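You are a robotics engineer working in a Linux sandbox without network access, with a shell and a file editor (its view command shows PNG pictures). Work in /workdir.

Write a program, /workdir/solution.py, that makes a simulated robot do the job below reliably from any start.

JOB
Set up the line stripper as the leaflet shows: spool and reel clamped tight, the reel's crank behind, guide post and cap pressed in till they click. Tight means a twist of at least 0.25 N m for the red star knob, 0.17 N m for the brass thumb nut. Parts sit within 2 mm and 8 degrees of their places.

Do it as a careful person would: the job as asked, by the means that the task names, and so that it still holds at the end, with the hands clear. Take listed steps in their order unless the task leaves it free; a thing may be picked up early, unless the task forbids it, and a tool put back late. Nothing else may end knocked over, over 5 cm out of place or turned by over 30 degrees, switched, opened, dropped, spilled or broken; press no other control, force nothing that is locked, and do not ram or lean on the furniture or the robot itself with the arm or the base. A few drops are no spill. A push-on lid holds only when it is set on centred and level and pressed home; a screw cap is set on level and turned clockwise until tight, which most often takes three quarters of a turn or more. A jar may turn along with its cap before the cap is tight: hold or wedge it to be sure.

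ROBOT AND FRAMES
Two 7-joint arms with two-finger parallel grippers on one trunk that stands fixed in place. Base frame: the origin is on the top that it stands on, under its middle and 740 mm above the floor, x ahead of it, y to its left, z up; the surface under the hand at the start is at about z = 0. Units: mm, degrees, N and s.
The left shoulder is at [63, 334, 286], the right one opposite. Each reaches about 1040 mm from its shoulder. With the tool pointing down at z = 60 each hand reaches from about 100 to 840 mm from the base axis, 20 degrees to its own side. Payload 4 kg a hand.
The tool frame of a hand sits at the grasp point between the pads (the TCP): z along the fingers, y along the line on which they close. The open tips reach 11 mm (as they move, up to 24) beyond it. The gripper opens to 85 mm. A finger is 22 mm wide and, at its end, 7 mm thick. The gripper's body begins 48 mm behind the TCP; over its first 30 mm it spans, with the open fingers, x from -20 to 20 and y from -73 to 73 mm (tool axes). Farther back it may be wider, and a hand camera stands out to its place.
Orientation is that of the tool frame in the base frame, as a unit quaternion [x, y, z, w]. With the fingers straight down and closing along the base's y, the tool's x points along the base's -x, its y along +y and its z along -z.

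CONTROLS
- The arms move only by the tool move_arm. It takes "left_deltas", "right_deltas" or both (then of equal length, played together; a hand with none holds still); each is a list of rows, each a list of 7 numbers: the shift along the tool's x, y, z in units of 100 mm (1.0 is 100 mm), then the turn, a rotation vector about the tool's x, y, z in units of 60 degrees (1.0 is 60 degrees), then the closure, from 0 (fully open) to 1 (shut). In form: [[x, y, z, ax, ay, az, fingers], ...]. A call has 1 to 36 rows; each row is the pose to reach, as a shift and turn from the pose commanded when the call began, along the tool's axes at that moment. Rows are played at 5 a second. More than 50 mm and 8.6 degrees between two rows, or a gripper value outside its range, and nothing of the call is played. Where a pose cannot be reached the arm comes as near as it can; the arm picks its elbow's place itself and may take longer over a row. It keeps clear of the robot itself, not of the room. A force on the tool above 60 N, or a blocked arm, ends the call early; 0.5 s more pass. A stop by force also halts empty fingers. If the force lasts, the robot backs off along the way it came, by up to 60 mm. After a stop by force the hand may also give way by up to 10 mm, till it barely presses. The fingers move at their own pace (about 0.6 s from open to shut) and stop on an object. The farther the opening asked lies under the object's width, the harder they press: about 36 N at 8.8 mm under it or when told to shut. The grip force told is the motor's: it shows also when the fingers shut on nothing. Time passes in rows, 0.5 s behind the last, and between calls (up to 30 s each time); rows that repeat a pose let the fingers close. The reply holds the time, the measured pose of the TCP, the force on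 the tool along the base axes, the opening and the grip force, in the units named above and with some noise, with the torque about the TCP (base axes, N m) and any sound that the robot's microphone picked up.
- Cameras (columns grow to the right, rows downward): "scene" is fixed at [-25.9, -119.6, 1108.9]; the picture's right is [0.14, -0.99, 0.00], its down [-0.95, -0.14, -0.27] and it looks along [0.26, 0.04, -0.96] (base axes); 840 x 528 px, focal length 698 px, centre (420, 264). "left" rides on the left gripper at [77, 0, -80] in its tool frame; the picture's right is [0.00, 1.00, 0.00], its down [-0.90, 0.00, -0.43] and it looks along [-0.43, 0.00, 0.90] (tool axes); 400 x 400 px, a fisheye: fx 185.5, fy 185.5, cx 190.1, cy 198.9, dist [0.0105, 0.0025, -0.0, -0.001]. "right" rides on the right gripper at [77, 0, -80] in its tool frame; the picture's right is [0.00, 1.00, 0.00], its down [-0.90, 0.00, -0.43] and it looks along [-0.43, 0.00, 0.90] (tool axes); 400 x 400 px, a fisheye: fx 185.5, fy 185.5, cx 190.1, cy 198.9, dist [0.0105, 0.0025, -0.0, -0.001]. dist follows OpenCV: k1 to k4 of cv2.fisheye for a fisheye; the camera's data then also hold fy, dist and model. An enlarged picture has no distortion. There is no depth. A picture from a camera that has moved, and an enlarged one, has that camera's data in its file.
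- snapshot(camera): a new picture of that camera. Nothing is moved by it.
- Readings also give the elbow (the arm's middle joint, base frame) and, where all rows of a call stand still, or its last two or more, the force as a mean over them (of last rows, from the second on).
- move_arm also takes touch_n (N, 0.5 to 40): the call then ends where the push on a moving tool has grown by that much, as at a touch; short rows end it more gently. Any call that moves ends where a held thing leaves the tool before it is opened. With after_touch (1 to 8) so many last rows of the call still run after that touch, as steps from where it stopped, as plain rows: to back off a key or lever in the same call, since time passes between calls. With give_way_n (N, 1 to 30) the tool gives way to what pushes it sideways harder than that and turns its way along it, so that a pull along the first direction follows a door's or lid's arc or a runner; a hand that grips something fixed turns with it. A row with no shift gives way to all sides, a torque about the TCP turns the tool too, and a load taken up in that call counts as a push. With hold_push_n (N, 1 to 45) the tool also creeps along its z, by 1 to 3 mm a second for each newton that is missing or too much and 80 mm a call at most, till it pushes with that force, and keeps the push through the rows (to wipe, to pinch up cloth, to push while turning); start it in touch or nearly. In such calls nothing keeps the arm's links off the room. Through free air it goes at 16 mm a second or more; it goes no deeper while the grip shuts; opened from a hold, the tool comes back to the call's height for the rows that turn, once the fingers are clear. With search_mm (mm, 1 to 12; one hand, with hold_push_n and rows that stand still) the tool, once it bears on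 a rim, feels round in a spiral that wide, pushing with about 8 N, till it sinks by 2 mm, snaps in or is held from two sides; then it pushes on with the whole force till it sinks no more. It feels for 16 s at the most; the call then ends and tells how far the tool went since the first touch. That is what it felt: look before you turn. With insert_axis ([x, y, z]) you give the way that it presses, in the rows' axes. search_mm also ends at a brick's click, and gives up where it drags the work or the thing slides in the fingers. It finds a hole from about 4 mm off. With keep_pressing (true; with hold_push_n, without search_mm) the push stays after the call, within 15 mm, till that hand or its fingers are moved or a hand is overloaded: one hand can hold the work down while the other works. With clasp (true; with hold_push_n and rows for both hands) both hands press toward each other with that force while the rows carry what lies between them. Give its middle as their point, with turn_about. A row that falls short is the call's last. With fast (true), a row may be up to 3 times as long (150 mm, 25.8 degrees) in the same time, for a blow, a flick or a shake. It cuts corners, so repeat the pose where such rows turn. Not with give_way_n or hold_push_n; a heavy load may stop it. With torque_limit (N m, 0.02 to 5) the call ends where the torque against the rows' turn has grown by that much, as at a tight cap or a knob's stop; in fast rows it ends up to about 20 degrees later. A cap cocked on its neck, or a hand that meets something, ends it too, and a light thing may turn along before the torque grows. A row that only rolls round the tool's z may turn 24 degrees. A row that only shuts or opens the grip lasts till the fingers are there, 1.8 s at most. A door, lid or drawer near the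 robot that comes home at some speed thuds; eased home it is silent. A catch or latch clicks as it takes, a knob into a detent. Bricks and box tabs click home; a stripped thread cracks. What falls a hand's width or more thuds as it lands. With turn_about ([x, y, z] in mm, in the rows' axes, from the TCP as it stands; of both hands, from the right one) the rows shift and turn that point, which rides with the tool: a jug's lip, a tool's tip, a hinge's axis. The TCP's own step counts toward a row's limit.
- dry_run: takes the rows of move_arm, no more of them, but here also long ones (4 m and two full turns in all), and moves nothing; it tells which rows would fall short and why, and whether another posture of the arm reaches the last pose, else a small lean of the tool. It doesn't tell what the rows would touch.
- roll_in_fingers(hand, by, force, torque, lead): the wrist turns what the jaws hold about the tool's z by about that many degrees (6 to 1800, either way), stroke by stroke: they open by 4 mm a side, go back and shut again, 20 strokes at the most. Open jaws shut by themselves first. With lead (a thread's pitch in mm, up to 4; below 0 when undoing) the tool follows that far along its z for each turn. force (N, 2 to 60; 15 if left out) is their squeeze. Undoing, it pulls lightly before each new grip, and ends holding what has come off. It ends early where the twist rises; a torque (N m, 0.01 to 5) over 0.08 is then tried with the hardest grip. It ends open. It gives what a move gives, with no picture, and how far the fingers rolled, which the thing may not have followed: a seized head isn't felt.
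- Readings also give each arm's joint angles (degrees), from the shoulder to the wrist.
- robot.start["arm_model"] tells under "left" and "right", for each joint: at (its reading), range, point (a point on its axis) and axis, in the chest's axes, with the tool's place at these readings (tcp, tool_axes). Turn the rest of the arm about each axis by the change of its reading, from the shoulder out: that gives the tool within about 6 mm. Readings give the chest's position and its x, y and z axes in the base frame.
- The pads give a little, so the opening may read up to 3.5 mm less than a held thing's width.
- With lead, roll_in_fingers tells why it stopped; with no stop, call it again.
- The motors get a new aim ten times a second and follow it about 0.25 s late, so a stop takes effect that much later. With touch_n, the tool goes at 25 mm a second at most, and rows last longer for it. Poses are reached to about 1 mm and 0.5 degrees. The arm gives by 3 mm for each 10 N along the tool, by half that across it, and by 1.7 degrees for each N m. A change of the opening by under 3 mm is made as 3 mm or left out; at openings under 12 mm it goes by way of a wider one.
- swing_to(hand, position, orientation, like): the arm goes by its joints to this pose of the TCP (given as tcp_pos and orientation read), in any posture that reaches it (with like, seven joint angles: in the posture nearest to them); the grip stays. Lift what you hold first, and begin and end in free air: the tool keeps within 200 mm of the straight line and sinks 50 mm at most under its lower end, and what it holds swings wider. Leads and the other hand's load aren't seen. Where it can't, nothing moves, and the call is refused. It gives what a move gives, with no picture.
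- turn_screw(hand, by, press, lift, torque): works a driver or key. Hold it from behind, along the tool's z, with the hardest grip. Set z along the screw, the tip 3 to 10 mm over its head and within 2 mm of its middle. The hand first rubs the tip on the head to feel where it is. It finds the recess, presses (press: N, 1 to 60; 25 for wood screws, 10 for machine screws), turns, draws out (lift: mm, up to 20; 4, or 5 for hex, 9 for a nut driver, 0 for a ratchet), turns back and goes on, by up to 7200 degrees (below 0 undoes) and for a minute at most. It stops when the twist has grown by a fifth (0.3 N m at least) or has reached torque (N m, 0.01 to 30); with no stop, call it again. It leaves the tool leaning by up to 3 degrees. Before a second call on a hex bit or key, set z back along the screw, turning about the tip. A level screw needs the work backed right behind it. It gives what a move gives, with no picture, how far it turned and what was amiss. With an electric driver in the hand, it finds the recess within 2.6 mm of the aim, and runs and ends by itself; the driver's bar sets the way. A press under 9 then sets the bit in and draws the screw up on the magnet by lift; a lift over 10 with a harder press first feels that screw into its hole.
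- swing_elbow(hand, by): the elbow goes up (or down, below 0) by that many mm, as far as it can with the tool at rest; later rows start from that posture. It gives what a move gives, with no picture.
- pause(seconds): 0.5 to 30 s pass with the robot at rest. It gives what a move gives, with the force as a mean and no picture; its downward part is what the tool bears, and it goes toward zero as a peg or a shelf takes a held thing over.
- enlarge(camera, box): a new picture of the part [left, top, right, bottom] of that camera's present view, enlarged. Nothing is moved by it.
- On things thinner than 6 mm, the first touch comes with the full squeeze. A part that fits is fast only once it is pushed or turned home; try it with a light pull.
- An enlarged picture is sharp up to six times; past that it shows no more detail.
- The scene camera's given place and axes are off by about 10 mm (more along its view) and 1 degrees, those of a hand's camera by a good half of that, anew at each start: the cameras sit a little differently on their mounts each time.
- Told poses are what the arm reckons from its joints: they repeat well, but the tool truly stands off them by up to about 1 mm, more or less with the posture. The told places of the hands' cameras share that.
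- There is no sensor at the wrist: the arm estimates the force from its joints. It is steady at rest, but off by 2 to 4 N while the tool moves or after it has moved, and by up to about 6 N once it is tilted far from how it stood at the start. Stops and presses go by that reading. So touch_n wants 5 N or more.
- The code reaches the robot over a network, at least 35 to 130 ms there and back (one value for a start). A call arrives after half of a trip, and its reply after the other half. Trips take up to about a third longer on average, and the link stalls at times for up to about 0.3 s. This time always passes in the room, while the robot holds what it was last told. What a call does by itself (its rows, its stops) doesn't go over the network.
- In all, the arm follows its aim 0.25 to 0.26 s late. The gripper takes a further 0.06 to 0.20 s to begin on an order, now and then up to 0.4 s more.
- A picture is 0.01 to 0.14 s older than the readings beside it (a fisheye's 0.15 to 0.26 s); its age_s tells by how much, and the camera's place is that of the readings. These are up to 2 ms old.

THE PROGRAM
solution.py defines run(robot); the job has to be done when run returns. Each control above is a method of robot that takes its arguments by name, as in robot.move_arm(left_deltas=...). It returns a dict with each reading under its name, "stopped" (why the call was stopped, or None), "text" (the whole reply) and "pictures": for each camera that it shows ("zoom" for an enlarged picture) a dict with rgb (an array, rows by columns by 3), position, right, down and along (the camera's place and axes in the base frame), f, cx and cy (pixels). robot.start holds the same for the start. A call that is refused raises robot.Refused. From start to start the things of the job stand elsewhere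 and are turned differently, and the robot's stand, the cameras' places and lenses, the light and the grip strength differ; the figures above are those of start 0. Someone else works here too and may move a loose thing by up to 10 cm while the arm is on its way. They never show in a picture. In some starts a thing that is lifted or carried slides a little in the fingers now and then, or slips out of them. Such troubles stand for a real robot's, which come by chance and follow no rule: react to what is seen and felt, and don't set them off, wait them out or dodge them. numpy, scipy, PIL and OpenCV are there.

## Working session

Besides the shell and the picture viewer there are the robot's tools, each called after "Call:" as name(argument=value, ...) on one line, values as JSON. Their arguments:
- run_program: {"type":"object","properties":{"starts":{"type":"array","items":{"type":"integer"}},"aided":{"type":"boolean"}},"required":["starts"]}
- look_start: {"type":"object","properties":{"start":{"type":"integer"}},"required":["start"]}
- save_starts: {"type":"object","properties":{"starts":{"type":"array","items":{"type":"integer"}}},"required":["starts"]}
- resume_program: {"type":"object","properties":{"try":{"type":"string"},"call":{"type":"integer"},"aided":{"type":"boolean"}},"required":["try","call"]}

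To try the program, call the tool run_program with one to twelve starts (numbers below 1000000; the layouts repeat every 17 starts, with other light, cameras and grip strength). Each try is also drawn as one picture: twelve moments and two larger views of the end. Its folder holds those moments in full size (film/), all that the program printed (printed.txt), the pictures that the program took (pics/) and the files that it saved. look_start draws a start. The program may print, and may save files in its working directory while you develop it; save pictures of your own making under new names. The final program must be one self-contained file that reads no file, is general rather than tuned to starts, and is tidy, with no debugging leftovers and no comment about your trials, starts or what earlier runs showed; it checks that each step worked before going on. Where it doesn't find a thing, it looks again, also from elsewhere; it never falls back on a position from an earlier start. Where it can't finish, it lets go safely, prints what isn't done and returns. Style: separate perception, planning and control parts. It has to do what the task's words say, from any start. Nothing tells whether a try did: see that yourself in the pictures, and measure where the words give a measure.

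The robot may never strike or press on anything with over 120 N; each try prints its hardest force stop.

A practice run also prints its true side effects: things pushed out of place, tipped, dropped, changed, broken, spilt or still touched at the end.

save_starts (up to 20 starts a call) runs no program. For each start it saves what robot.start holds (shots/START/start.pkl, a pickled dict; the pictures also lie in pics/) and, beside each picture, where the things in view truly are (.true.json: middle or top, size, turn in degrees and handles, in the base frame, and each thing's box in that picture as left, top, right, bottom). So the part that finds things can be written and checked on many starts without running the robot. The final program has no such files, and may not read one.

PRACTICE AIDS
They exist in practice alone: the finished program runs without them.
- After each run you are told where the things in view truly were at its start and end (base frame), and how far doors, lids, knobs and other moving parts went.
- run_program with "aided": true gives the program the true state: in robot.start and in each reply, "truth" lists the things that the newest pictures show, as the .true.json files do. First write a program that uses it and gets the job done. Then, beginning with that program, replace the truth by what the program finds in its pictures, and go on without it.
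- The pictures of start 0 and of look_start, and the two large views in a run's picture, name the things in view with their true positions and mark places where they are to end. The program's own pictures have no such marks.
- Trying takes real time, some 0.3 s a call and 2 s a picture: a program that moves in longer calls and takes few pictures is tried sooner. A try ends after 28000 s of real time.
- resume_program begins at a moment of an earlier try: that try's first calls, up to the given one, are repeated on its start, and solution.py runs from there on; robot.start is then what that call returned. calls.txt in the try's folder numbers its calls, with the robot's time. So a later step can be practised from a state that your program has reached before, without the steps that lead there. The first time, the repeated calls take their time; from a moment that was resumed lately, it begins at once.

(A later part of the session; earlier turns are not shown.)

```bash
cd /workdir && grep "^[0-9]* c" runs/017_start6/log.txt | tail -4 | cut -c1-250; grep -v "go.swing\|go.follow" runs/017_start1/log.txt | sed -n '111,118p' | cut -c1-150;  grep "STOP" runs/017_start1/log.txt | tail -9 | head -2 | cut -c1-220; grep -A22 "red star knob d" runs/017_start10/log.txt | grep -v "go.swing\|go.follow"| head -42 | cut -c1-150; grep "STOP" runs/017_start10/log.txt | grep -v "as was asked" | cut -c1-200 | head -5; tail -5 runs/017_start10/log.txt
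```

```text
42 c25 l go.swing 0 [420.1 130.6 319.6] y-171.7 t21.5 f [-0. -1. 2.] tq -0.07 w85.2 g0 q3 -2 
50 c28 l go.swing 0 [350.1 280.1 419.5] y-0.1 t0.3 f [1. 3. 1.] tq 0.03 w85.2 g0 q3 5 
54 c31 r go.swing 0 [399.7 -200.1 330. ] y-39.8 t7.8 f [0. -1. 1.] tq -0.01 w85.2 g0 q3 -1 
56 c34 r go.swing 0 [341.7 -140.9 328.6] y2.2 t28.9 f [0. -0. -2.] tq -0.11 w85.2 g0 q3 1 STOP stopped (right hand): the arm was blocked (upper arm on something outside); the commanded pose is no
456 c208 l insert.ease 1 [279.2 256.3 201.2] y-0.5 t1.7 f [5. -14. 2.] tq -0.03 w39.5 g39 q3 -4 
456 P Trying again: the red star knob does not go onto its seat.
457 c209 l _do_step._free_hand 2 [279.2 256.3 201.2] y-0.5 t1.7 f [4. -14. 1.] tq -0.04 w39.5 g39 q3 -4 
463 H red star knob d [4.8 0. 3.1] [0. 0.6 0.4] s 0.72 at [430.5 310.2 19.3] truth [433. 310. 22.] y120.0 t2 213
465 c214 l _put.follow 3 [421.2 309.6 38.4] y0.0 t0.4 f [1. 1. 1.] tq 0.02 w39.5 g39 q3 -0 
467 c215 l lower.feel 15 [421.8 310.6 32.2] y-0.0 t0.3 f [-0. -1. 3.] tq 0.05 w39.5 g39 q3 -0 STOP stopped in row 9 (left hand): the force on the tool
468 c216 l _put.ease 1 [421.8 310.6 34.1] y-0.0 t0.3 f [1. 0. 2.] tq 0.00 w39.5 g39 q3 -0 
469 c217 l let_go.set_opening 2 [421.8 310.6 34.1] y-0.0 t0.3 f [1. 0. 2.] tq 0.00 w47.1 g0 q3 -0 
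524 c253 l _take.follow 5 [285.2 254.8 192.2] y-30.3 t1.3 f [-1. 1. 2.] tq 0.08 w39.5 g39 q3 -1 STOP stopped in row 5 (left hand): the force on the tool passed its limit at 68 N (the readings are from 
527 c255 l go.follow 3 [285.1 254.7 192.3] y-30.3 t1.3 f [1. -1. 1.] tq 0.01 w39.5 g39 q3 -1 STOP stopped in row 3 (left hand): the force on the tool passed its limit at 87 N (the readings are from 
419 H red star knob d [-1.6 0.2 2.1] [0. 1.2 0.1] s 0.70 at [105. 504.5 6.4] truth [105. 506. 8.] y-163.0 t0 210
420 c211 l _take.follow 5 [106.6 511.7 52.7] y76.9 t15.2 f [-0. -0. 0.] tq -0.13 w39.6 g39 q3 3 
427 H red star knob d [0.6 0. -2.9] [-0. -1.2 -0.2] s 0.72 at [285.1 254.6 199.8] truth [286. 256. 202.] y-180.0 t1 215
428 c216 l _put.follow 4 [286.5 258.2 206.4] y60.3 t14.8 f [-0. 0. 2.] tq 0.12 w39.6 g38 q3 -8 
432 c217 l lower.feel 18 [286.8 258. 193.9] y59.8 t15.4 f [-2. -1. 3.] tq 0.18 w39.6 g39 q3 -8 STOP stopped in row 14 (left hand): the force on the to
433 c218 l _put.ease 1 [286.6 257.8 196.2] y59.6 t15.2 f [-1. -0. 0.] tq 0.10 w39.6 g39 q3 -8 
436 c219 l _put.start_thread 12 [287.7 253.7 195.2] y-30.3 t15.4 f [-0. -1. 2.] tq 0.01 w39.6 g39 q3 -22 
437 c220 l _put.start_thread 4 [287.8 253.7 200.9] y-30.1 t15.4 f [-1. -0. 0.] tq 0.08 w39.6 g39 q3 -22 
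439 c221 l _put.start_thread 3 [287.5 253.8 196.1] y-30.2 t15.4 f [0. 1. 2.] tq 0.21 w39.6 g39 q3 -22 
439 P thread holds False
440 c222 l let_go.set_opening 2 [287.5 253.9 196.2] y-30.2 t14.9 f [-0. 0. 2.] tq 0.17 w46.5 g0 q3 -22 
446 F red star knob [285.1 254.8 177.6] y-90.0 t1.3 s 0.69 truth [285. 255. 177.] y90.0 t0 [225, 227]
446 T red star knob 1s left 14 o53.5 [285. 255.1 194.1] y90.0 t1.3 -> [285.1 255.5 193.5] y60.1 t0.0
447 c228 l _take.set_opening 1 [295. 198.5 291.6] y-80.0 t19.9 f [-3. -0. 1.] tq -0.12 w53.1 g0 q3 -4 
455 C True [285.1 255.1 177.1] y-90.0 t1.2
460 c231 l reach_down.feel 21 [285. 255.3 193.1] y90.0 t1.5 f [-0. -0. 2.] tq 0.24 w53.1 g0 q3 -1 
461 c232 l grip.reach_down 1 [284.7 255.6 194.2] y90.0 t1.1 f [-1. -0. 2.] tq 0.27 w53.1 g0 q3 -1 
462 c233 l grip.set_opening 2 [284.9 255.6 194.3] y90.0 t1.2 f [-1. -0. 2.] tq 0.27 w39.6 g38 q3 -1 
462 H red star knob d [-1. 0.6 2.1] [0. 1.8 -0.1] s 0.69 at [285.5 254. 175.1] truth [285. 255. 177.] y90.0 t0 234
464 c235 l _take.follow 5 [284.9 255.3 219.2] y90.0 t1.2 f [-2. -1. -0.] tq 0.12 w39.6 g38 q3 -1 
466 H red star knob d [0.1 -0.3 0.1] [-0. -0.4 -0.1] s 0.73 at [284.6 254.1 196.9] truth [285. 255. 199.] y60.0 t1 237
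467 c238 l _put.follow 3 [285. 255.2 205.6] y60.2 t0.1 f [-2. 0. 1.] tq -0.03 w39.6 g39 q3 -1 
470 c239 l lower.feel 18 [285.1 255.2 194.5] y60.3 t0.3 f [-1. -1. 2.] tq -0.10 w39.6 g38 q3 -1 STOP stopped in row 14 (left hand): the force on the t
471 c240 l _put.ease 1 [285.4 255.2 196.4] y60.1 t0.3 f [-2. -0. 1.] tq -0.11 w39.6 g38 q3 -1 
474 c241 l _put.start_thread 12 [285.5 255.2 196.2] y-30.0 t0.5 f [-1. -3. 0.] tq 0.14 w39.6 g39 q3 -1 
476 c242 l _put.start_thread 4 [285. 255.7 200.8] y-29.9 t0.5 f [-2. -1. -0.] tq 0.01 w39.6 g39 q3 -1 
477 c243 l _put.start_thread 3 [284.8 255.8 196.8] y-29.9 t0.5 f [-2. -1. 1.] tq 0.10 w39.6 g38 q3 -1 
477 P thread holds False
478 c244 l let_go.set_opening 2 [284.8 255.8 196.8] y-29.9 t0.5 f [-2. -1. 2.] tq 0.10 w46.5 g0 q3 -1 
483 F red star knob [284.8 255.3 176.6] y149.4 t1.1 s 0.72 truth [285. 255. 177.] y-30.0 t0 [247, 249]
483 T red star knob 0s left 14 o53.5 [284.6 255.6 193.1] y-30.6 t1.1 -> [285.1 255.5 193.5] y-59.9 t0.0
485 c250 l _take.set_opening 1 [294.9 198.7 292.8] y-80.0 t19.8 f [-1. 1. 2.] tq 0.12 w53.1 g0 q3 -4 
487 C True [284.8 255. 176.8] y149.7 t1.1
491 c253 l reach_down.feel 21 [284.8 255.2 193.3] y-30.5 t1.1 f [-1. 2. 0.] tq 0.06 w53.1 g0 q3 0 
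492 c254 l grip.reach_down 1 [285.2 255.2 193.4] y-30.5 t1.1 f [-1. 2. 1.] tq 0.06 w53.1 g0 q3 0 
494 c255 l grip.set_opening 2 [285. 254.9 193.5] y-30.4 t1.2 f [-1. 2. 1.] tq 0.04 w39.6 g38 q3 0 
494 H red star knob d [-1. -0.3 1.7] [0. 0.9 -0.4] s 0.65 at [284.1 255.5 175.1] truth [285. 255. 177.] y-30.0 t0 256
495 c257 l _take.follow 5 [284.6 255.3 218.8] y-30.4 t1.1 f [-2. -0. -2.] tq 0.05 w39.6 g39 q3 0 
498 H red star knob d [-0.4 0.4 0.3] [0. -0.5 -0.1] s 0.64 at [284. 256.3 196.9] truth [285. 255. 199.] y-60.0 t1 259
499 c260 l _put.follow 3 [285. 256. 205.9] y-59.8 t0.1 f [-3. -0. 4.] tq -0.02 w39.6 g38 q3 0 
502 c261 l lower.feel 18 [285.4 254.9 193.4] y-59.8 t0.6 f [0. 1. 4.] tq 0.06 w39.6 g39 q3 1 STOP stopped in row 15 (left hand): the force on the tool
503 c262 l _put.ease 1 [285.4 255.1 195.2] y-59.8 t0.2 f [-1. -3. 2.] tq 0.01 w39.6 g38 q3 0 
384 c188 l _put.insert 2 [284.9 254.2 173.9] y-165.2 t0.5 f [-1. 0. 2.] tq 0.18 w55.9 g39 q3 -2 STOP stopped in row 2 (left hand): it sank and bears again, or is held from two sides; the commanded pos
577 c301 l _take.follow 5 [284.8 255. 194. ] y90.0 t0.9 f [1. -1. 2.] tq 0.07 w39.6 g38 q3 -2 STOP stopped in row 5 (left hand): the force on the tool passed its limit at 65 N (the readings are from 
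580 c303 l go.follow 3 [285. 255.6 201.7] y90.0 t0.7 f [-11. 3. 32.] tq -0.04 w39.6 g40 q3 -2 STOP stopped in row 3 (left hand): the force on the tool passed its limit at 71 N (the readings are from 
582 c305 l go.follow 2 [285.1 255.3 219.3] y90.2 t0.6 f [-0. -0. 1.] tq -0.06 w0.0 g31 q3 -2 STOP stopped in row 2 (left hand): the held thing left the tool; the commanded pose is now the measured o
957 P Trying again: no red star knob is to be seen.
957 STATE 591
965 c592 l go.swing 0 [350.3 560.4 419.6] y-0.1 t0.1 f [-2. -2. 1.] tq 0.25 w46.5 g0 q3 0 
965 P Not done: red star knob, steel guide post, brass guide roller, blue roller cap, small braid reel, black foot clamp, black foot clamp, brass thumb nut, brass thumb nut.
965 P wall 02:31:36 1179.37
```

View /workdir/runs/017_start6/film.png

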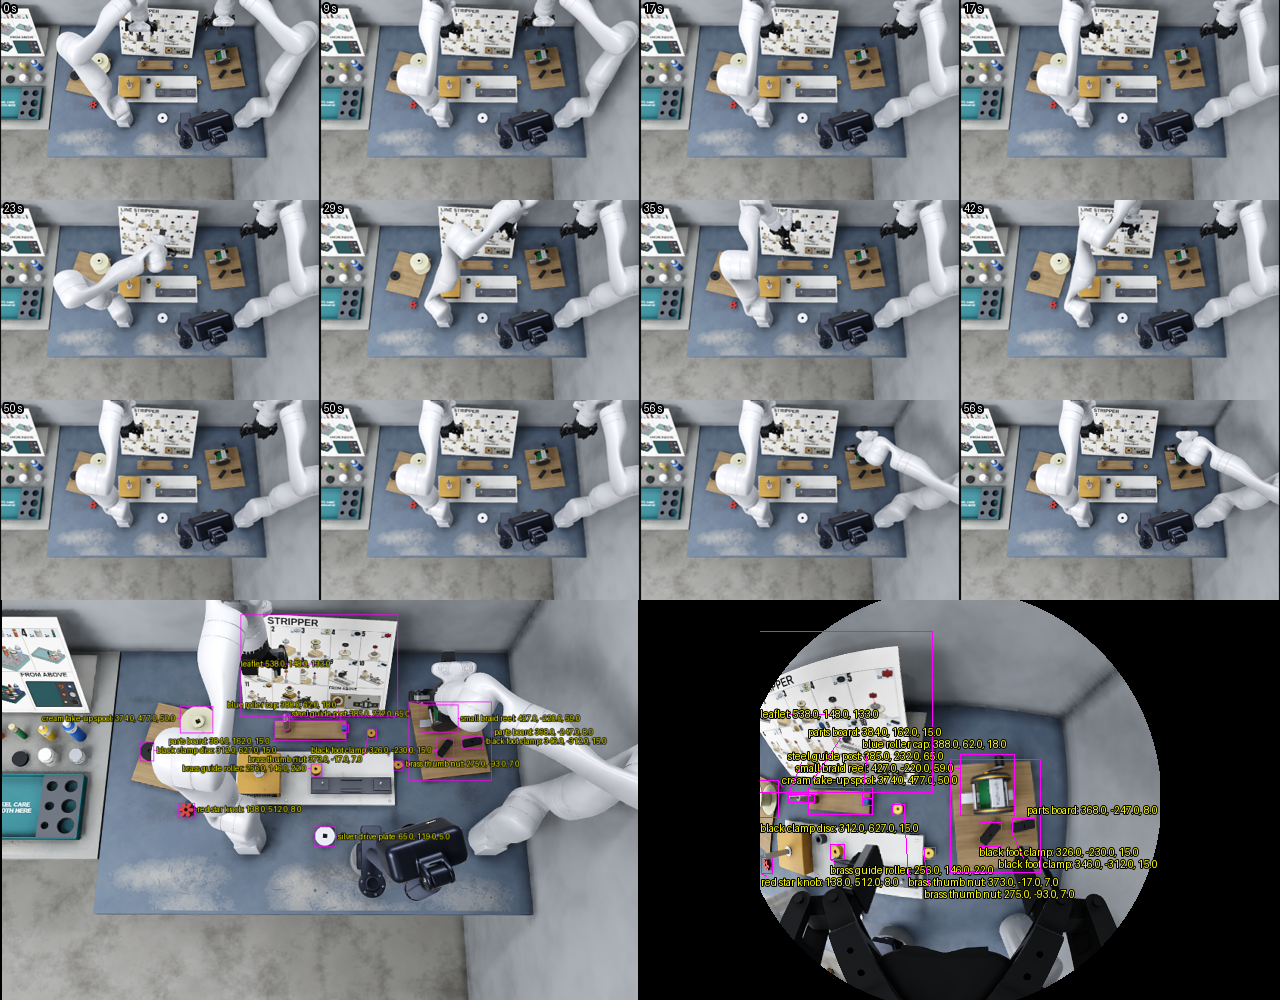

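```bash
cd /workdir && wc -l src/*.py && cat src/a_geometry.py src/b_models.py
```

```text
   350 src/a_geometry.py
   218 src/b_models.py
   171 src/c_cameras.py
   323 src/d_finding.py
   205 src/e_planning.py
   299 src/f_grasping.py
   273 src/g_control.py
   330 src/h_job.py
  2169 total
"""Sets up the line stripper as its leaflet shows.

Parts of the program: geometry and models, perception, planning, control, and the job itself.
Lengths are in mm, angles in degrees; a pose is a 4 x 4 matrix in the base frame.
"""
import itertools
import math
from collections import Counter
from dataclasses import dataclass
from functools import cached_property, lru_cache

import cv2
import numpy as np
from scipy.optimize import least_squares
from scipy.spatial.transform import Rotation

# ======================================================================================
# Geometry
# ======================================================================================

UP = np.array([0.0, 0.0, 1.0])


def pose(at=(0, 0, 0), yaw=0.0, pitch=0.0, roll=0.0):
    (cy, sy), (cp, sp), (cr, sr) = ((math.cos(angle), math.sin(angle)) for angle in map(math.radians, (yaw, pitch, roll)))
    return np.array([[cy * cp, cy * sp * sr - sy * cr, cy * sp * cr + sy * sr, at[0]],
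                     [sy * cp, sy * sp * sr + cy * cr, sy * sp * cr - cy * sr, at[1]],
                     [-sp, cp * sr, cp * cr, at[2]],
                     [0, 0, 0, 1]])


def twist(shift, turn):
    """The pose made of a shift and a rotation vector."""
    result = pose(shift)
    result[:3, :3] = Rotation.from_rotvec(turn, degrees=True).as_matrix()
    return result


def inverse(frame):
    result = np.eye(4)
    result[:3, :3] = frame[:3, :3].T
    result[:3, 3] = -frame[:3, 3] @ frame[:3, :3]
    return result


def apply(frame, points):
    return np.asarray(points, float) @ frame[:3, :3].T + frame[:3, 3]


def shifted(frame, by):
    return pose(by) @ frame


def turned_about(frame, point, yaw):
    return pose(point, yaw) @ pose(-point) @ frame


def turn_of(frame):
    return Rotation.from_matrix(frame[:3, :3]).as_rotvec(degrees=True)


def length(vectors):
    return np.linalg.norm(vectors, axis=-1)


def unit(vectors):
    return vectors / np.maximum(length(vectors), 1e-9)[..., None]


def wrap(angle, period=360):
    return (angle + period / 2) % period - period / 2


def bearing(vector):
    return math.degrees(math.atan2(vector[1], vector[0]))


def heading(angle):
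    angle = np.radians(angle)
    return np.stack([np.cos(angle), np.sin(angle), 0 * angle], axis=-1)


def angle_between(a, b):
    return float(np.degrees(np.arccos(np.clip(unit(a) @ unit(b), -1, 1))))


def tilt_of(frame):
    return angle_between(frame[:3, 2], UP)


def lean_of(axis):
    """The rotation vector that takes the vertical to this axis."""
    return unit(np.array([-axis[1], axis[0], 0.0])) * angle_between(axis, UP)


def yaw_of(frame):
    """The turn about the vertical that is left once the frame's lean is taken out."""
    return bearing([frame[0, 0] + frame[1, 1], frame[1, 0] - frame[0, 1]])


def grid(*axes):
    return np.stack(np.meshgrid(*axes, indexing="ij"), axis=-1).reshape(-1, len(axes)).astype(float)


def spread(half, step):
    """The middles of equal pieces of -half..half, each at most a step long."""
    count = max(1, int(np.ceil(2 * half / step)))
    return (np.arange(count) + 0.5) * 2 * half / count - half


class Solids:
    """A set of boxes and cylinders, each given by its frame and its half sizes."""

    def __init__(self, frames=(), halves=(), rounds=(), bevels=()):
        self.frames = np.reshape(frames, (-1, 4, 4))
        self.halves = np.reshape(halves, (-1, 3)).astype(float)
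        self.rounds = np.array(rounds, bool)
        self.bevels = np.array(bevels, float)

    def _fields(self):
        return self.frames, self.halves, self.rounds, self.bevels

    def __add__(self, other):
        return Solids(*(np.concatenate(pair) for pair in zip(self._fields(), other._fields())))

    def __iter__(self):
        return zip(*self._fields())

    def only(self, chosen):
        return Solids(*(field[chosen] for field in self._fields()))

    def moved(self, frame):
        return Solids(frame @ self.frames, self.halves, self.rounds, self.bevels)

    @property
    def tops(self):
        return self.frames[:, 2, 3] + (np.abs(self.frames[:, 2, :3]) * self.halves).sum(axis=1)

    def _local(self, points):
        return (np.reshape(points, (1, -1, 3)) - self.frames[:, None, :3, 3]) @ self.frames[:, :3, :3]

    def distances(self, points):
        local = self._local(points)
        beyond = np.abs(local) - self.halves[:, None]
        beyond[self.rounds, :, 0] = length(local[self.rounds, :, :2]) - self.halves[self.rounds, :1]
        beyond[self.rounds, :, 1] = -1e6
        deepest = np.maximum(np.maximum(beyond[..., 0], beyond[..., 1]), beyond[..., 2])
        return length(np.maximum(beyond, 0)) + np.minimum(deepest, 0)

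    def distance(self, points):
        """Each point's distance from the nearest solid, negative inside it."""
        return self.distances(points).min(axis=0, initial=1e6)

    def near(self, points, radius):
        return self.only(self.distances(points).min(axis=1) < radius)

    def heights(self, points, levels):
        """Under each point, the highest of these levels at which a solid ends."""
        heights = np.zeros(len(points))
        for level in sorted(levels):
            heights[self.distance(points * (1, 1, 0) + UP * (level - 2.5)) < 0.5] = level
        return heights

    def hide(self, eye, points):
        """For each point, whether a solid stands between it and the eye."""
        start = self._local(eye)
        way = self._local(points) - start + 1e-9
        halves = self.halves[:, None] - 0.3
        first, second = (-halves - start) / way, (halves - start) / way
        enter, leave = np.minimum(first, second), np.maximum(first, second)
        start, way = start[self.rounds, :, :2], way[self.rounds, :, :2]
        speed = (way ** 2).sum(axis=-1)
        nearest = -(start * way).sum(axis=-1) / speed
        chord = nearest ** 2 - ((start ** 2).sum(axis=-1) - halves[self.rounds, :, 0] ** 2) / speed
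        chord = np.sign(chord) * np.sqrt(np.abs(chord))
        enter[self.rounds, :, :2] = (nearest - chord)[..., None]
        leave[self.rounds, :, :2] = (nearest + chord)[..., None]
        return (enter.max(axis=-1, initial=0) < leave.min(axis=-1, initial=1)).any(axis=0)


def joined(many):
    return sum(many, Solids())


def box(x, y, z):
    """A box from its three ranges; a single number stands for minus to plus that much."""
    ends = np.array([(-span, span) if np.isscalar(span) else sorted(span) for span in (x, y, z)])
    return Solids([pose(ends.mean(axis=1))], [np.ptp(ends, axis=1) / 2], [False], [0])


def cylinder(radius, z, at=(0, 0), bevel=0.0):
    halves = (radius, radius, abs(z[1] - z[0]) / 2)
    return Solids([pose((*at, np.mean(z)))], [halves], [True], [bevel])


def drum(radius, y, at, bevel=0.0):
    """A cylinder along y, whose axis goes through at = (x, z)."""
    return cylinder(radius, y, (at[0], -at[1]), bevel).moved(pose(roll=-90))


class Edges:
    """Samples of edges: the point, the tangent and the normals of the two faces that meet there.

    A smooth sample lies on a round face and shows only where it is on the outline.
    """

    def __init__(self, points, tangents, first, second, smooth=False):
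        self.points = np.asarray(points, float)
        self.tangents, self.first, self.second = (
            np.broadcast_to(vectors, self.points.shape) for vectors in (tangents, first, second))
        self.smooth = np.broadcast_to(smooth, len(self.points))

    def _fields(self):
        return self.points, self.tangents, self.first, self.second, self.smooth

    @staticmethod
    def join(many):
        return Edges(*(np.concatenate(fields) for fields in zip(*(one._fields() for one in many))))

    def only(self, chosen):
        return Edges(*(field[chosen] for field in self._fields()))

    def at_most(self, count):
        return self.only(np.argsort(np.arange(len(self.points)) * 0.618034 % 1)[:count])

    def moved(self, frame):
        turn = frame[:3, :3].T
        return Edges(apply(frame, self.points), self.tangents @ turn, self.first @ turn,
                     self.second @ turn, self.smooth)

    def facing(self, eye):
        sight = eye - self.points
        first, second = (sight * self.first).sum(axis=1) > 0, (sight * self.second).sum(axis=1) > 0
        return self.only(np.where(self.smooth, first ^ second, first | second))


def rim_edges(radius, z, step, slopes=(0, 0)):
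    """A circle about z; slopes are the angles of its two faces' normals, from up to outward."""
    outward = heading(np.degrees(spread(np.pi, min(0.5, step / radius))))
    normals = [outward * np.sin(slope) + UP * np.cos(slope) for slope in np.radians(slopes)]
    return Edges(outward * radius + UP * z, np.cross(UP, outward), *normals)


def cylinder_edges(halves, bevel, step):
    radius, _, half = halves
    rims = [(radius, half, (0, 90)), (radius, -half, (90, 180))]
    if bevel:
        rims = [(radius - bevel, half, (0, 45)), (radius, half - bevel, (45, 90)),
                (radius, bevel - half, (90, 135)), (radius - bevel, -half, (135, 180))]
    angles, heights = grid(np.arange(0, 360, 15), spread(half - bevel, step)).T
    sides = Edges(heading(angles) * radius + np.outer(heights, UP), UP,
                  heading(angles - 7.5), heading(angles + 7.5), True)
    return Edges.join([rim_edges(r, z, step, slopes) for r, z, slopes in rims] + [sides])


def box_edges(halves, step):
    edges = []
    for along, first, second in itertools.product(range(3), (-1, 1), (-1, 1)):
        axes = np.roll(np.eye(3), -along, axis=0) * [[1], [first], [second]]
        points = np.outer(spread(halves[along], step), axes[0]) + (axes[1] + axes[2]) * halves
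        edges.append(Edges(points, *axes))
    return Edges.join(edges)


def face_points(halves, is_round, step):
    """Points spread over the faces of one solid, with their normals."""
    points, normals = [], []
    for axis, side in itertools.product([2] if is_round else range(3), (-1, 1)):
        face = grid(*([side * half] if k == axis else spread(half, step) for k, half in enumerate(halves)))
        if is_round:
            face = face[length(face[:, :2]) < 0.9 * halves[0]]
        points.append(face)
        normals.append(np.tile(side * np.eye(3)[axis], (len(face), 1)))
    if is_round:
        angles, heights = grid(np.degrees(spread(np.pi, step / halves[0])), spread(halves[2], step)).T
        points.append(heading(angles) * halves[0] + np.outer(heights, UP))
        normals.append(heading(angles))
    normals = np.concatenate(normals)
    return Edges(np.concatenate(points), normals, normals, normals)


@dataclass(frozen=True)
class Hole:
    """The mouth of a round or square hole in a level face."""
    width: float
    at: tuple
    square: bool = False
    below: bool = False

    def edges(self, step):
        if self.square:
            side = Edges(grid([self.width / 2], spread(self.width / 2, step / 2), [0]), (0, 1, 0), UP, UP)
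            mouth = Edges.join([side.moved(pose(yaw=yaw)) for yaw in (0, 90, 180, 270)])
        else:
            mouth = rim_edges(self.width / 2, 0, step / 2)
        return mouth.moved(pose(self.at, roll=180 * self.below))


def through(width, height, square=False):
    return Hole(width, (0, 0, height), square), Hole(width, (0, 0, 0), square, below=True)


@dataclass(eq=False)
class Shape:
    """What a thing looks like. Its origin is under its middle, as it stands upright."""
    solids: Solids
    colour: str
    step: float                 # spacing of its edge samples
    period: float = 0           # the turn about z after which it looks the same; 0 if it is round
    holes: tuple = ()
    painted: tuple = None       # which solids have the colour, if not all

    @cached_property
    def edges(self):
        edges = Edges.join([
            (cylinder_edges(halves, bevel, self.step) if is_round else box_edges(halves, self.step)).moved(frame)
            for frame, halves, is_round, bevel in self.solids])
        covered = sum(self.solids.distance(edges.points + 0.4 * (a * edges.first + b * edges.second)) < -0.1
                      for a, b in ((1, -1), (-1, 1), (1, 1)))
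        square = np.abs((edges.first * edges.second).sum(axis=1)) < 0.1
        real = np.where(square, covered % 2 == 0, self.solids.distance(edges.points) > -0.1)
        return Edges.join([edges.only(real)] + [hole.edges(self.step) for hole in self.holes])

    @cached_property
    def skin(self):
        """Points of the faces that have the shape's colour."""
        solids = self.solids if self.painted is None else self.solids.only(list(self.painted))
        skin = Edges.join([face_points(halves, is_round, 2 * self.step).moved(frame)
                           for frame, halves, is_round, _ in solids])
        bare = self.solids.distance(skin.points + 0.4 * skin.first) > 0
        for hole in self.holes:
            bare &= length(skin.points - hole.at) > 0.7 * hole.width
        return skin.only(bare)

    @cached_property
    def middle(self):
        return (self.edges.points.min(axis=0) + self.edges.points.max(axis=0)) / 2

    @cached_property
    def heart(self):
        """The middle of what has the shape's colour."""
        return (self.skin.points.min(axis=0) + self.skin.points.max(axis=0)) / 2

    @cached_property
    def radius(self):
        return float(length(self.edges.points - self.middle).max())

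    def lowest(self, frame):
        return float((self.edges.points @ frame[2, :3]).min() + frame[2, 3])


# ======================================================================================
# Models: the stripper, its parts, the furniture and the robot
# ======================================================================================

SHAFT, SOCKET, CRADLE = (0, 155), (45, 50), (-25, -105)
STUDS = ((-25, -23), (-25, -187))
BASE_HEIGHT = 12

STRIPPER = Shape(
    joined([box(59.5, (96, 214), (12, 55.5)), box(80, (-230, 225), (0, 12)),
            cylinder(14.5, (55, 59.6), SHAFT), box(6, (149, 161), (59, 148)), cylinder(5, (147, 171), SHAFT, 1),
            cylinder(14, (12, 36), SOCKET), box((-49, -1), (-220, 10), (12, 22)),
            box((-41, -9), (-41.5, 5), (22, 28)), box((-41, -9), (-215, -168.5), (22, 28)),
            box((-41, -37.5), (-135, -75), (22, 28)), box((-12.5, -9), (-135, -75), (22, 28)),
            *(cylinder(3, (28, 47), stud, 1) for stud in STUDS)]),
    "brass", 6, 360, (Hole(15.4, (*SOCKET, 36)),), painted=(0,))
LEAFLET = Shape(box(1, 210, (0, 297)).moved(pose((-96, 0, 4.5), pitch=30)), "white", 12, 360)
WIDE_BOARD = Shape(box(125, 100, (0, 10)), "wood", 8, 180)
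NARROW_BOARD = Shape(box(28, 105, (0, 10)) + cylinder(12, (10, 30), (0, 70)), "wood", 5, 360)

UNSEEN = Shape(box(415, 600, (0, 130)), "white", 100)    # stands for the parts until they are found

POST_HOLDER = (0, 70, 12)
LEAFLET_STAND = box((0, 100), 210, (0, 100)) + box(98, 210, (0, 20))

# The stripper is fixed to its bench. In its frame: the bench's top, the walls and the bench next to it.
BENCH = ((-415, -600, 0), (415, 600, 0))
ROOM = joined([box(900, 1500, (-100, 0)), box((412, 600), 1500, (0, 1500)),
               box(900, (-800, -598), (0, 1500)), box(415, (640, 1200), (0, 130)),
               box((195, 415), (640, 1200), (0, 280))])


@dataclass(frozen=True)
class Handle:
    """Where a part may be pinched: along a stretch of a line parallel to its z axis."""
    width: float
    z: tuple
    yaws: tuple = tuple(range(0, 360, 15))
    lines: tuple = (0,)         # where across the pads it touches them
    cost: float = 0


@dataclass(eq=False)
class Kind:
    """A kind of part, and how it goes onto the stripper."""
    name: str
    shape: Shape
    handles: list
    entry: float                # how far above its seat it first meets the stripper
    reversible: bool = False    # the same both ways up
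    slant: float = 20           # how far the fingers may lean while it is fitted
    stays_up: float = 0         # how far above its seat it rests until it is pressed or screwed
    lead: float = 0             # of its thread
    tight: float = 0            # the twist that it needs, N m
    clicks: bool = False


def star_knob():
    lobe = cylinder(5.2, (4, 15.5), (16.7, 0)) + box((6, 16.7), 5.2, (4, 15.5))
    return cylinder(11, (0, 16)) + joined(lobe.moved(pose(yaw=yaw)) for yaw in range(0, 360, 60))


def braid_reel():
    half = drum(41.5, (26, 32), (0, 56)) + drum(38.5, (32, 37), (0, 56)) + drum(2.6, (-26, 26), (35, 44))
    crank = joined([drum(8.3, (37, 49), (-6, 45)), box(6, (49, 52), 22.5).moved(pose((3, 0, 59), pitch=34)),
                    drum(8.6, (52, 73.5), (16, 79), 2)])
    return joined([drum(26.8, (-26, 26), (0, 56)), box(62, 11.5, (0, 6)), box(13, 26, (88, 95.5)),
                   half, half.moved(pose(yaw=180)), crank])


QUARTERS = (0, 90, 180, 270)
PLATE = Kind("silver drive plate", Shape(cylinder(28, (0, 10), bevel=1), "white", 3, 90, through(12.6, 10, True)),
             [Handle(56, (0, 10))], entry=111, reversible=True, slant=40)
SPOOL = Kind("cream take-up spool",
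             Shape(joined([cylinder(52, (0, 4.5)), cylinder(25, (4, 65)), cylinder(52, (64.5, 69)),
                           cylinder(16.8, (69, 80))]), "cream", 4, 90, through(12.6, 80, True)),
             [Handle(34, (69, 80))], entry=101)
DISC = Kind("black clamp disc", Shape(cylinder(28, (0, 10), bevel=1), "black", 3, 0, through(13.3, 10)),
            [Handle(56, (0, 10))], entry=21, reversible=True)
KNOB = Kind("red star knob", Shape(star_knob(), "red", 2.5, 60, through(10.5, 16)),
            [Handle(39.5, (4, 15.5), tuple(range(0, 360, 60)), (-8, 8))], entry=11, stays_up=9, lead=1.5, tight=0.25)
POST = Kind("steel guide post",
            Shape(joined([cylinder(6, (0, 18)), cylinder(8, (18, 72)), cylinder(3.5, (71, 105), bevel=1)]),
                  "steel", 3),
            [Handle(16, (46, 72))], entry=18, stays_up=1.5, clicks=True)
ROLLER = Kind("brass guide roller",
              Shape(joined([cylinder(15, (0, 8)), cylinder(13, (8, 12)), cylinder(15, (12, 20))]),
                    "brass", 2, 0, through(10, 20)),
              [Handle(30, (0, 20))], entry=33, reversible=True)
CAP = Kind("blue roller cap",
           Shape(cylinder(9, (0, 13)) + cylinder(7, (13, 15)), "blue", 1.5, 0, (Hole(8.4, (0, 0, 0), below=True),)),
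           [Handle(18, (0, 13))], entry=11, stays_up=1.5, clicks=True)
REEL = Kind("small braid reel", Shape(braid_reel(), "green", 4, 360, painted=(0,)),
            [Handle(26, (86, 95.5), (90, 270))], entry=7)
CLAMP = Kind("black foot clamp", Shape(box(28, 11, (0, 10)), "black", 2.5, 180, through(9, 10)),
             [Handle(22, (0, 10), (0, 180)), Handle(56, (0, 10), (90, 270), cost=5)], entry=19, reversible=True)
NUT = Kind("brass thumb nut", Shape(cylinder(12.1, (4, 14)) + cylinder(7, (0, 4)), "brass", 2, 0, through(6.6, 14)),
           [Handle(24.5, (4, 14))], entry=9, stays_up=7, lead=1.0, tight=0.17)

# The leaflet's steps: each part, and its seat in the stripper's frame.
STEPS = ((PLATE, pose((*SHAFT, 60))), (SPOOL, pose((*SHAFT, 70))), (DISC, pose((*SHAFT, 150))),
         (KNOB, pose((*SHAFT, 160))), (POST, pose((*SOCKET, 18))), (ROLLER, pose((*SOCKET, 90.6))),
         (CAP, pose((*SOCKET, 112.3))), (REEL, pose((*CRADLE, 22), -90)),
         *((CLAMP, pose((*stud, 28), -90)) for stud in STUDS),
         *((NUT, pose((*stud, 38))) for stud in STUDS))

SHOULDERS = {"left": np.array([60.0, 330.0, 286.0]), "right": np.array([60.0, -330.0, 286.0])}
SIDES = {"left": 1, "right": -1}
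UPPER_ARM, FOREARM, HAND_LENGTH, FULL_OPENING = 421.0, 314.0, 309.5, 85.0
TRUNK = joined([*(cylinder(52, (0, 340), shoulder[:2]) for shoulder in SHOULDERS.values()),
                cylinder(55, (0, 100), (-5, 0)), box((-130, 65), 30, (95, 125)), box((-130, 20), 30, (125, 900))])


def tip_reach(opening):
    """How far the fingertips stand beyond the TCP at this opening."""
    return np.sqrt(57.5 ** 2 - (opening / 2 - 5.7) ** 2) - 33.0


@lru_cache(maxsize=None)
def hand_solids(opening):
    """The hand in the tool frame, as (solids, the room to be kept round them) from the tips back."""
    def link(half_width, start, end):
        along = np.subtract(end, start)
        return box(half_width, (-4, length(along) + 4), 6).moved(pose((0, *start), roll=bearing(along)))

    def both(solids):
        return solids + solids.moved(pose(yaw=180))

    y, tip = opening / 2, tip_reach(opening)
    swing = np.arcsin(37 / 57.5) - np.arcsin((y - 5.7) / 57.5) - 0.126
    elbow = (30.6 + 31.8 * np.cos(swing), -83.5 + 31.8 * np.sin(swing))
    inner, outer = (y + 7.5, tip - 44.5), (y + 25.5, tip - 51)
    pads = box(11, (y, y + 7), (tip - 37.5, tip))
    links = joined([box(7.5, (y + 7, y + 12), (tip - 44, tip - 6)), link(19, (13.2, -77.5), inner),
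                    link(13, inner, outer), link(13, outer, elbow), link(13, elbow, (30.6, -83.5))])
    body = joined([box(15, 27, (-70, -48)), box(15, 42, (-98, -70)), cylinder(40, (-230, -98)),
                   box((-57, -33), 17, (-120, -82)), box(14, 15, 13).moved(pose((81, 0, -98), pitch=-25)),
                   box((37, 68), 8, (-126, -106)), box((37, 79), 48, (-165, -132))])
    return (both(pads), 1.0), (both(links), 0.3), (body, 5.0)


@lru_cache(maxsize=None)
def hand_points(opening):
    """For each piece of the hand: points all over it, their middle and radius, and the room to be kept."""
    def surface(halves, is_round, step):
        if is_round:
            return face_points(halves, True, step).points
        points = grid(*(np.linspace(-half, half, int(2 * half / step) + 2) for half in halves))
        return points[np.isclose(np.abs(points), halves).any(axis=1)]

    pieces = []
    for (solids, margin), step in zip(hand_solids(opening), (6, 10, 13)):
        points = np.concatenate([apply(frame, surface(halves, is_round, step))
                                 for frame, halves, is_round, _ in solids])
        middle = (points.min(axis=0) + points.max(axis=0)) / 2
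        pieces.append((points, middle, length(points - middle).max(), margin))
    return pieces


@dataclass(eq=False)
class Thing:
    shape: Shape
    frame: np.ndarray
    kind: Kind = None
    fitted: bool = False
    missed: tuple = ()          # the tool's poses in grasps that have failed on it

    @property
    def middle(self):
        return apply(self.frame, self.shape.middle)

    @property
    def solids(self):
        return self.shape.solids.moved(self.frame)


class World:
    """What has been found so far, and where."""

    def __init__(self, things=()):
        self.things = list(things)

    @property
    def stripper(self):
        return next((thing for thing in self.things if thing.shape is STRIPPER), None)

    def without(self, *things):
        return World(thing for thing in self.things if thing not in things)

    def loose(self, kind=None):
        return [thing for thing in self.things
                if thing.kind and not thing.fitted and kind in (None, thing.kind)]

    def seats(self, kind):
        return [self.stripper.frame @ seat for other, seat in STEPS if other is kind]

    def when_due(self, kind):
        """This world, with the seats filled that come before those of this kind."""
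        earlier = itertools.takewhile(lambda step: step[0] is not kind, STEPS)
        return World(self.things + [Thing(other.shape, self.stripper.frame @ seat) for other, seat in earlier])

    @property
    def ground(self):
        """What a part may lie on, apart from the bench."""
        return joined(thing.solids for thing in self.things if not thing.kind)

    @property
    def screens(self):
        """All that may stand between a camera and a thing."""
        return TRUNK + joined(thing.solids for thing in self.things)

    @property
    def obstacles(self):
        """All that a hand has to keep clear of."""
        room = ROOM.moved(self.stripper.frame) if self.stripper else box(2000, 2000, (-100, 270))
        stands = (LEAFLET_STAND.moved(thing.frame) for thing in self.things if thing.shape is LEAFLET)
        return joined([self.screens, room, *stands])
```

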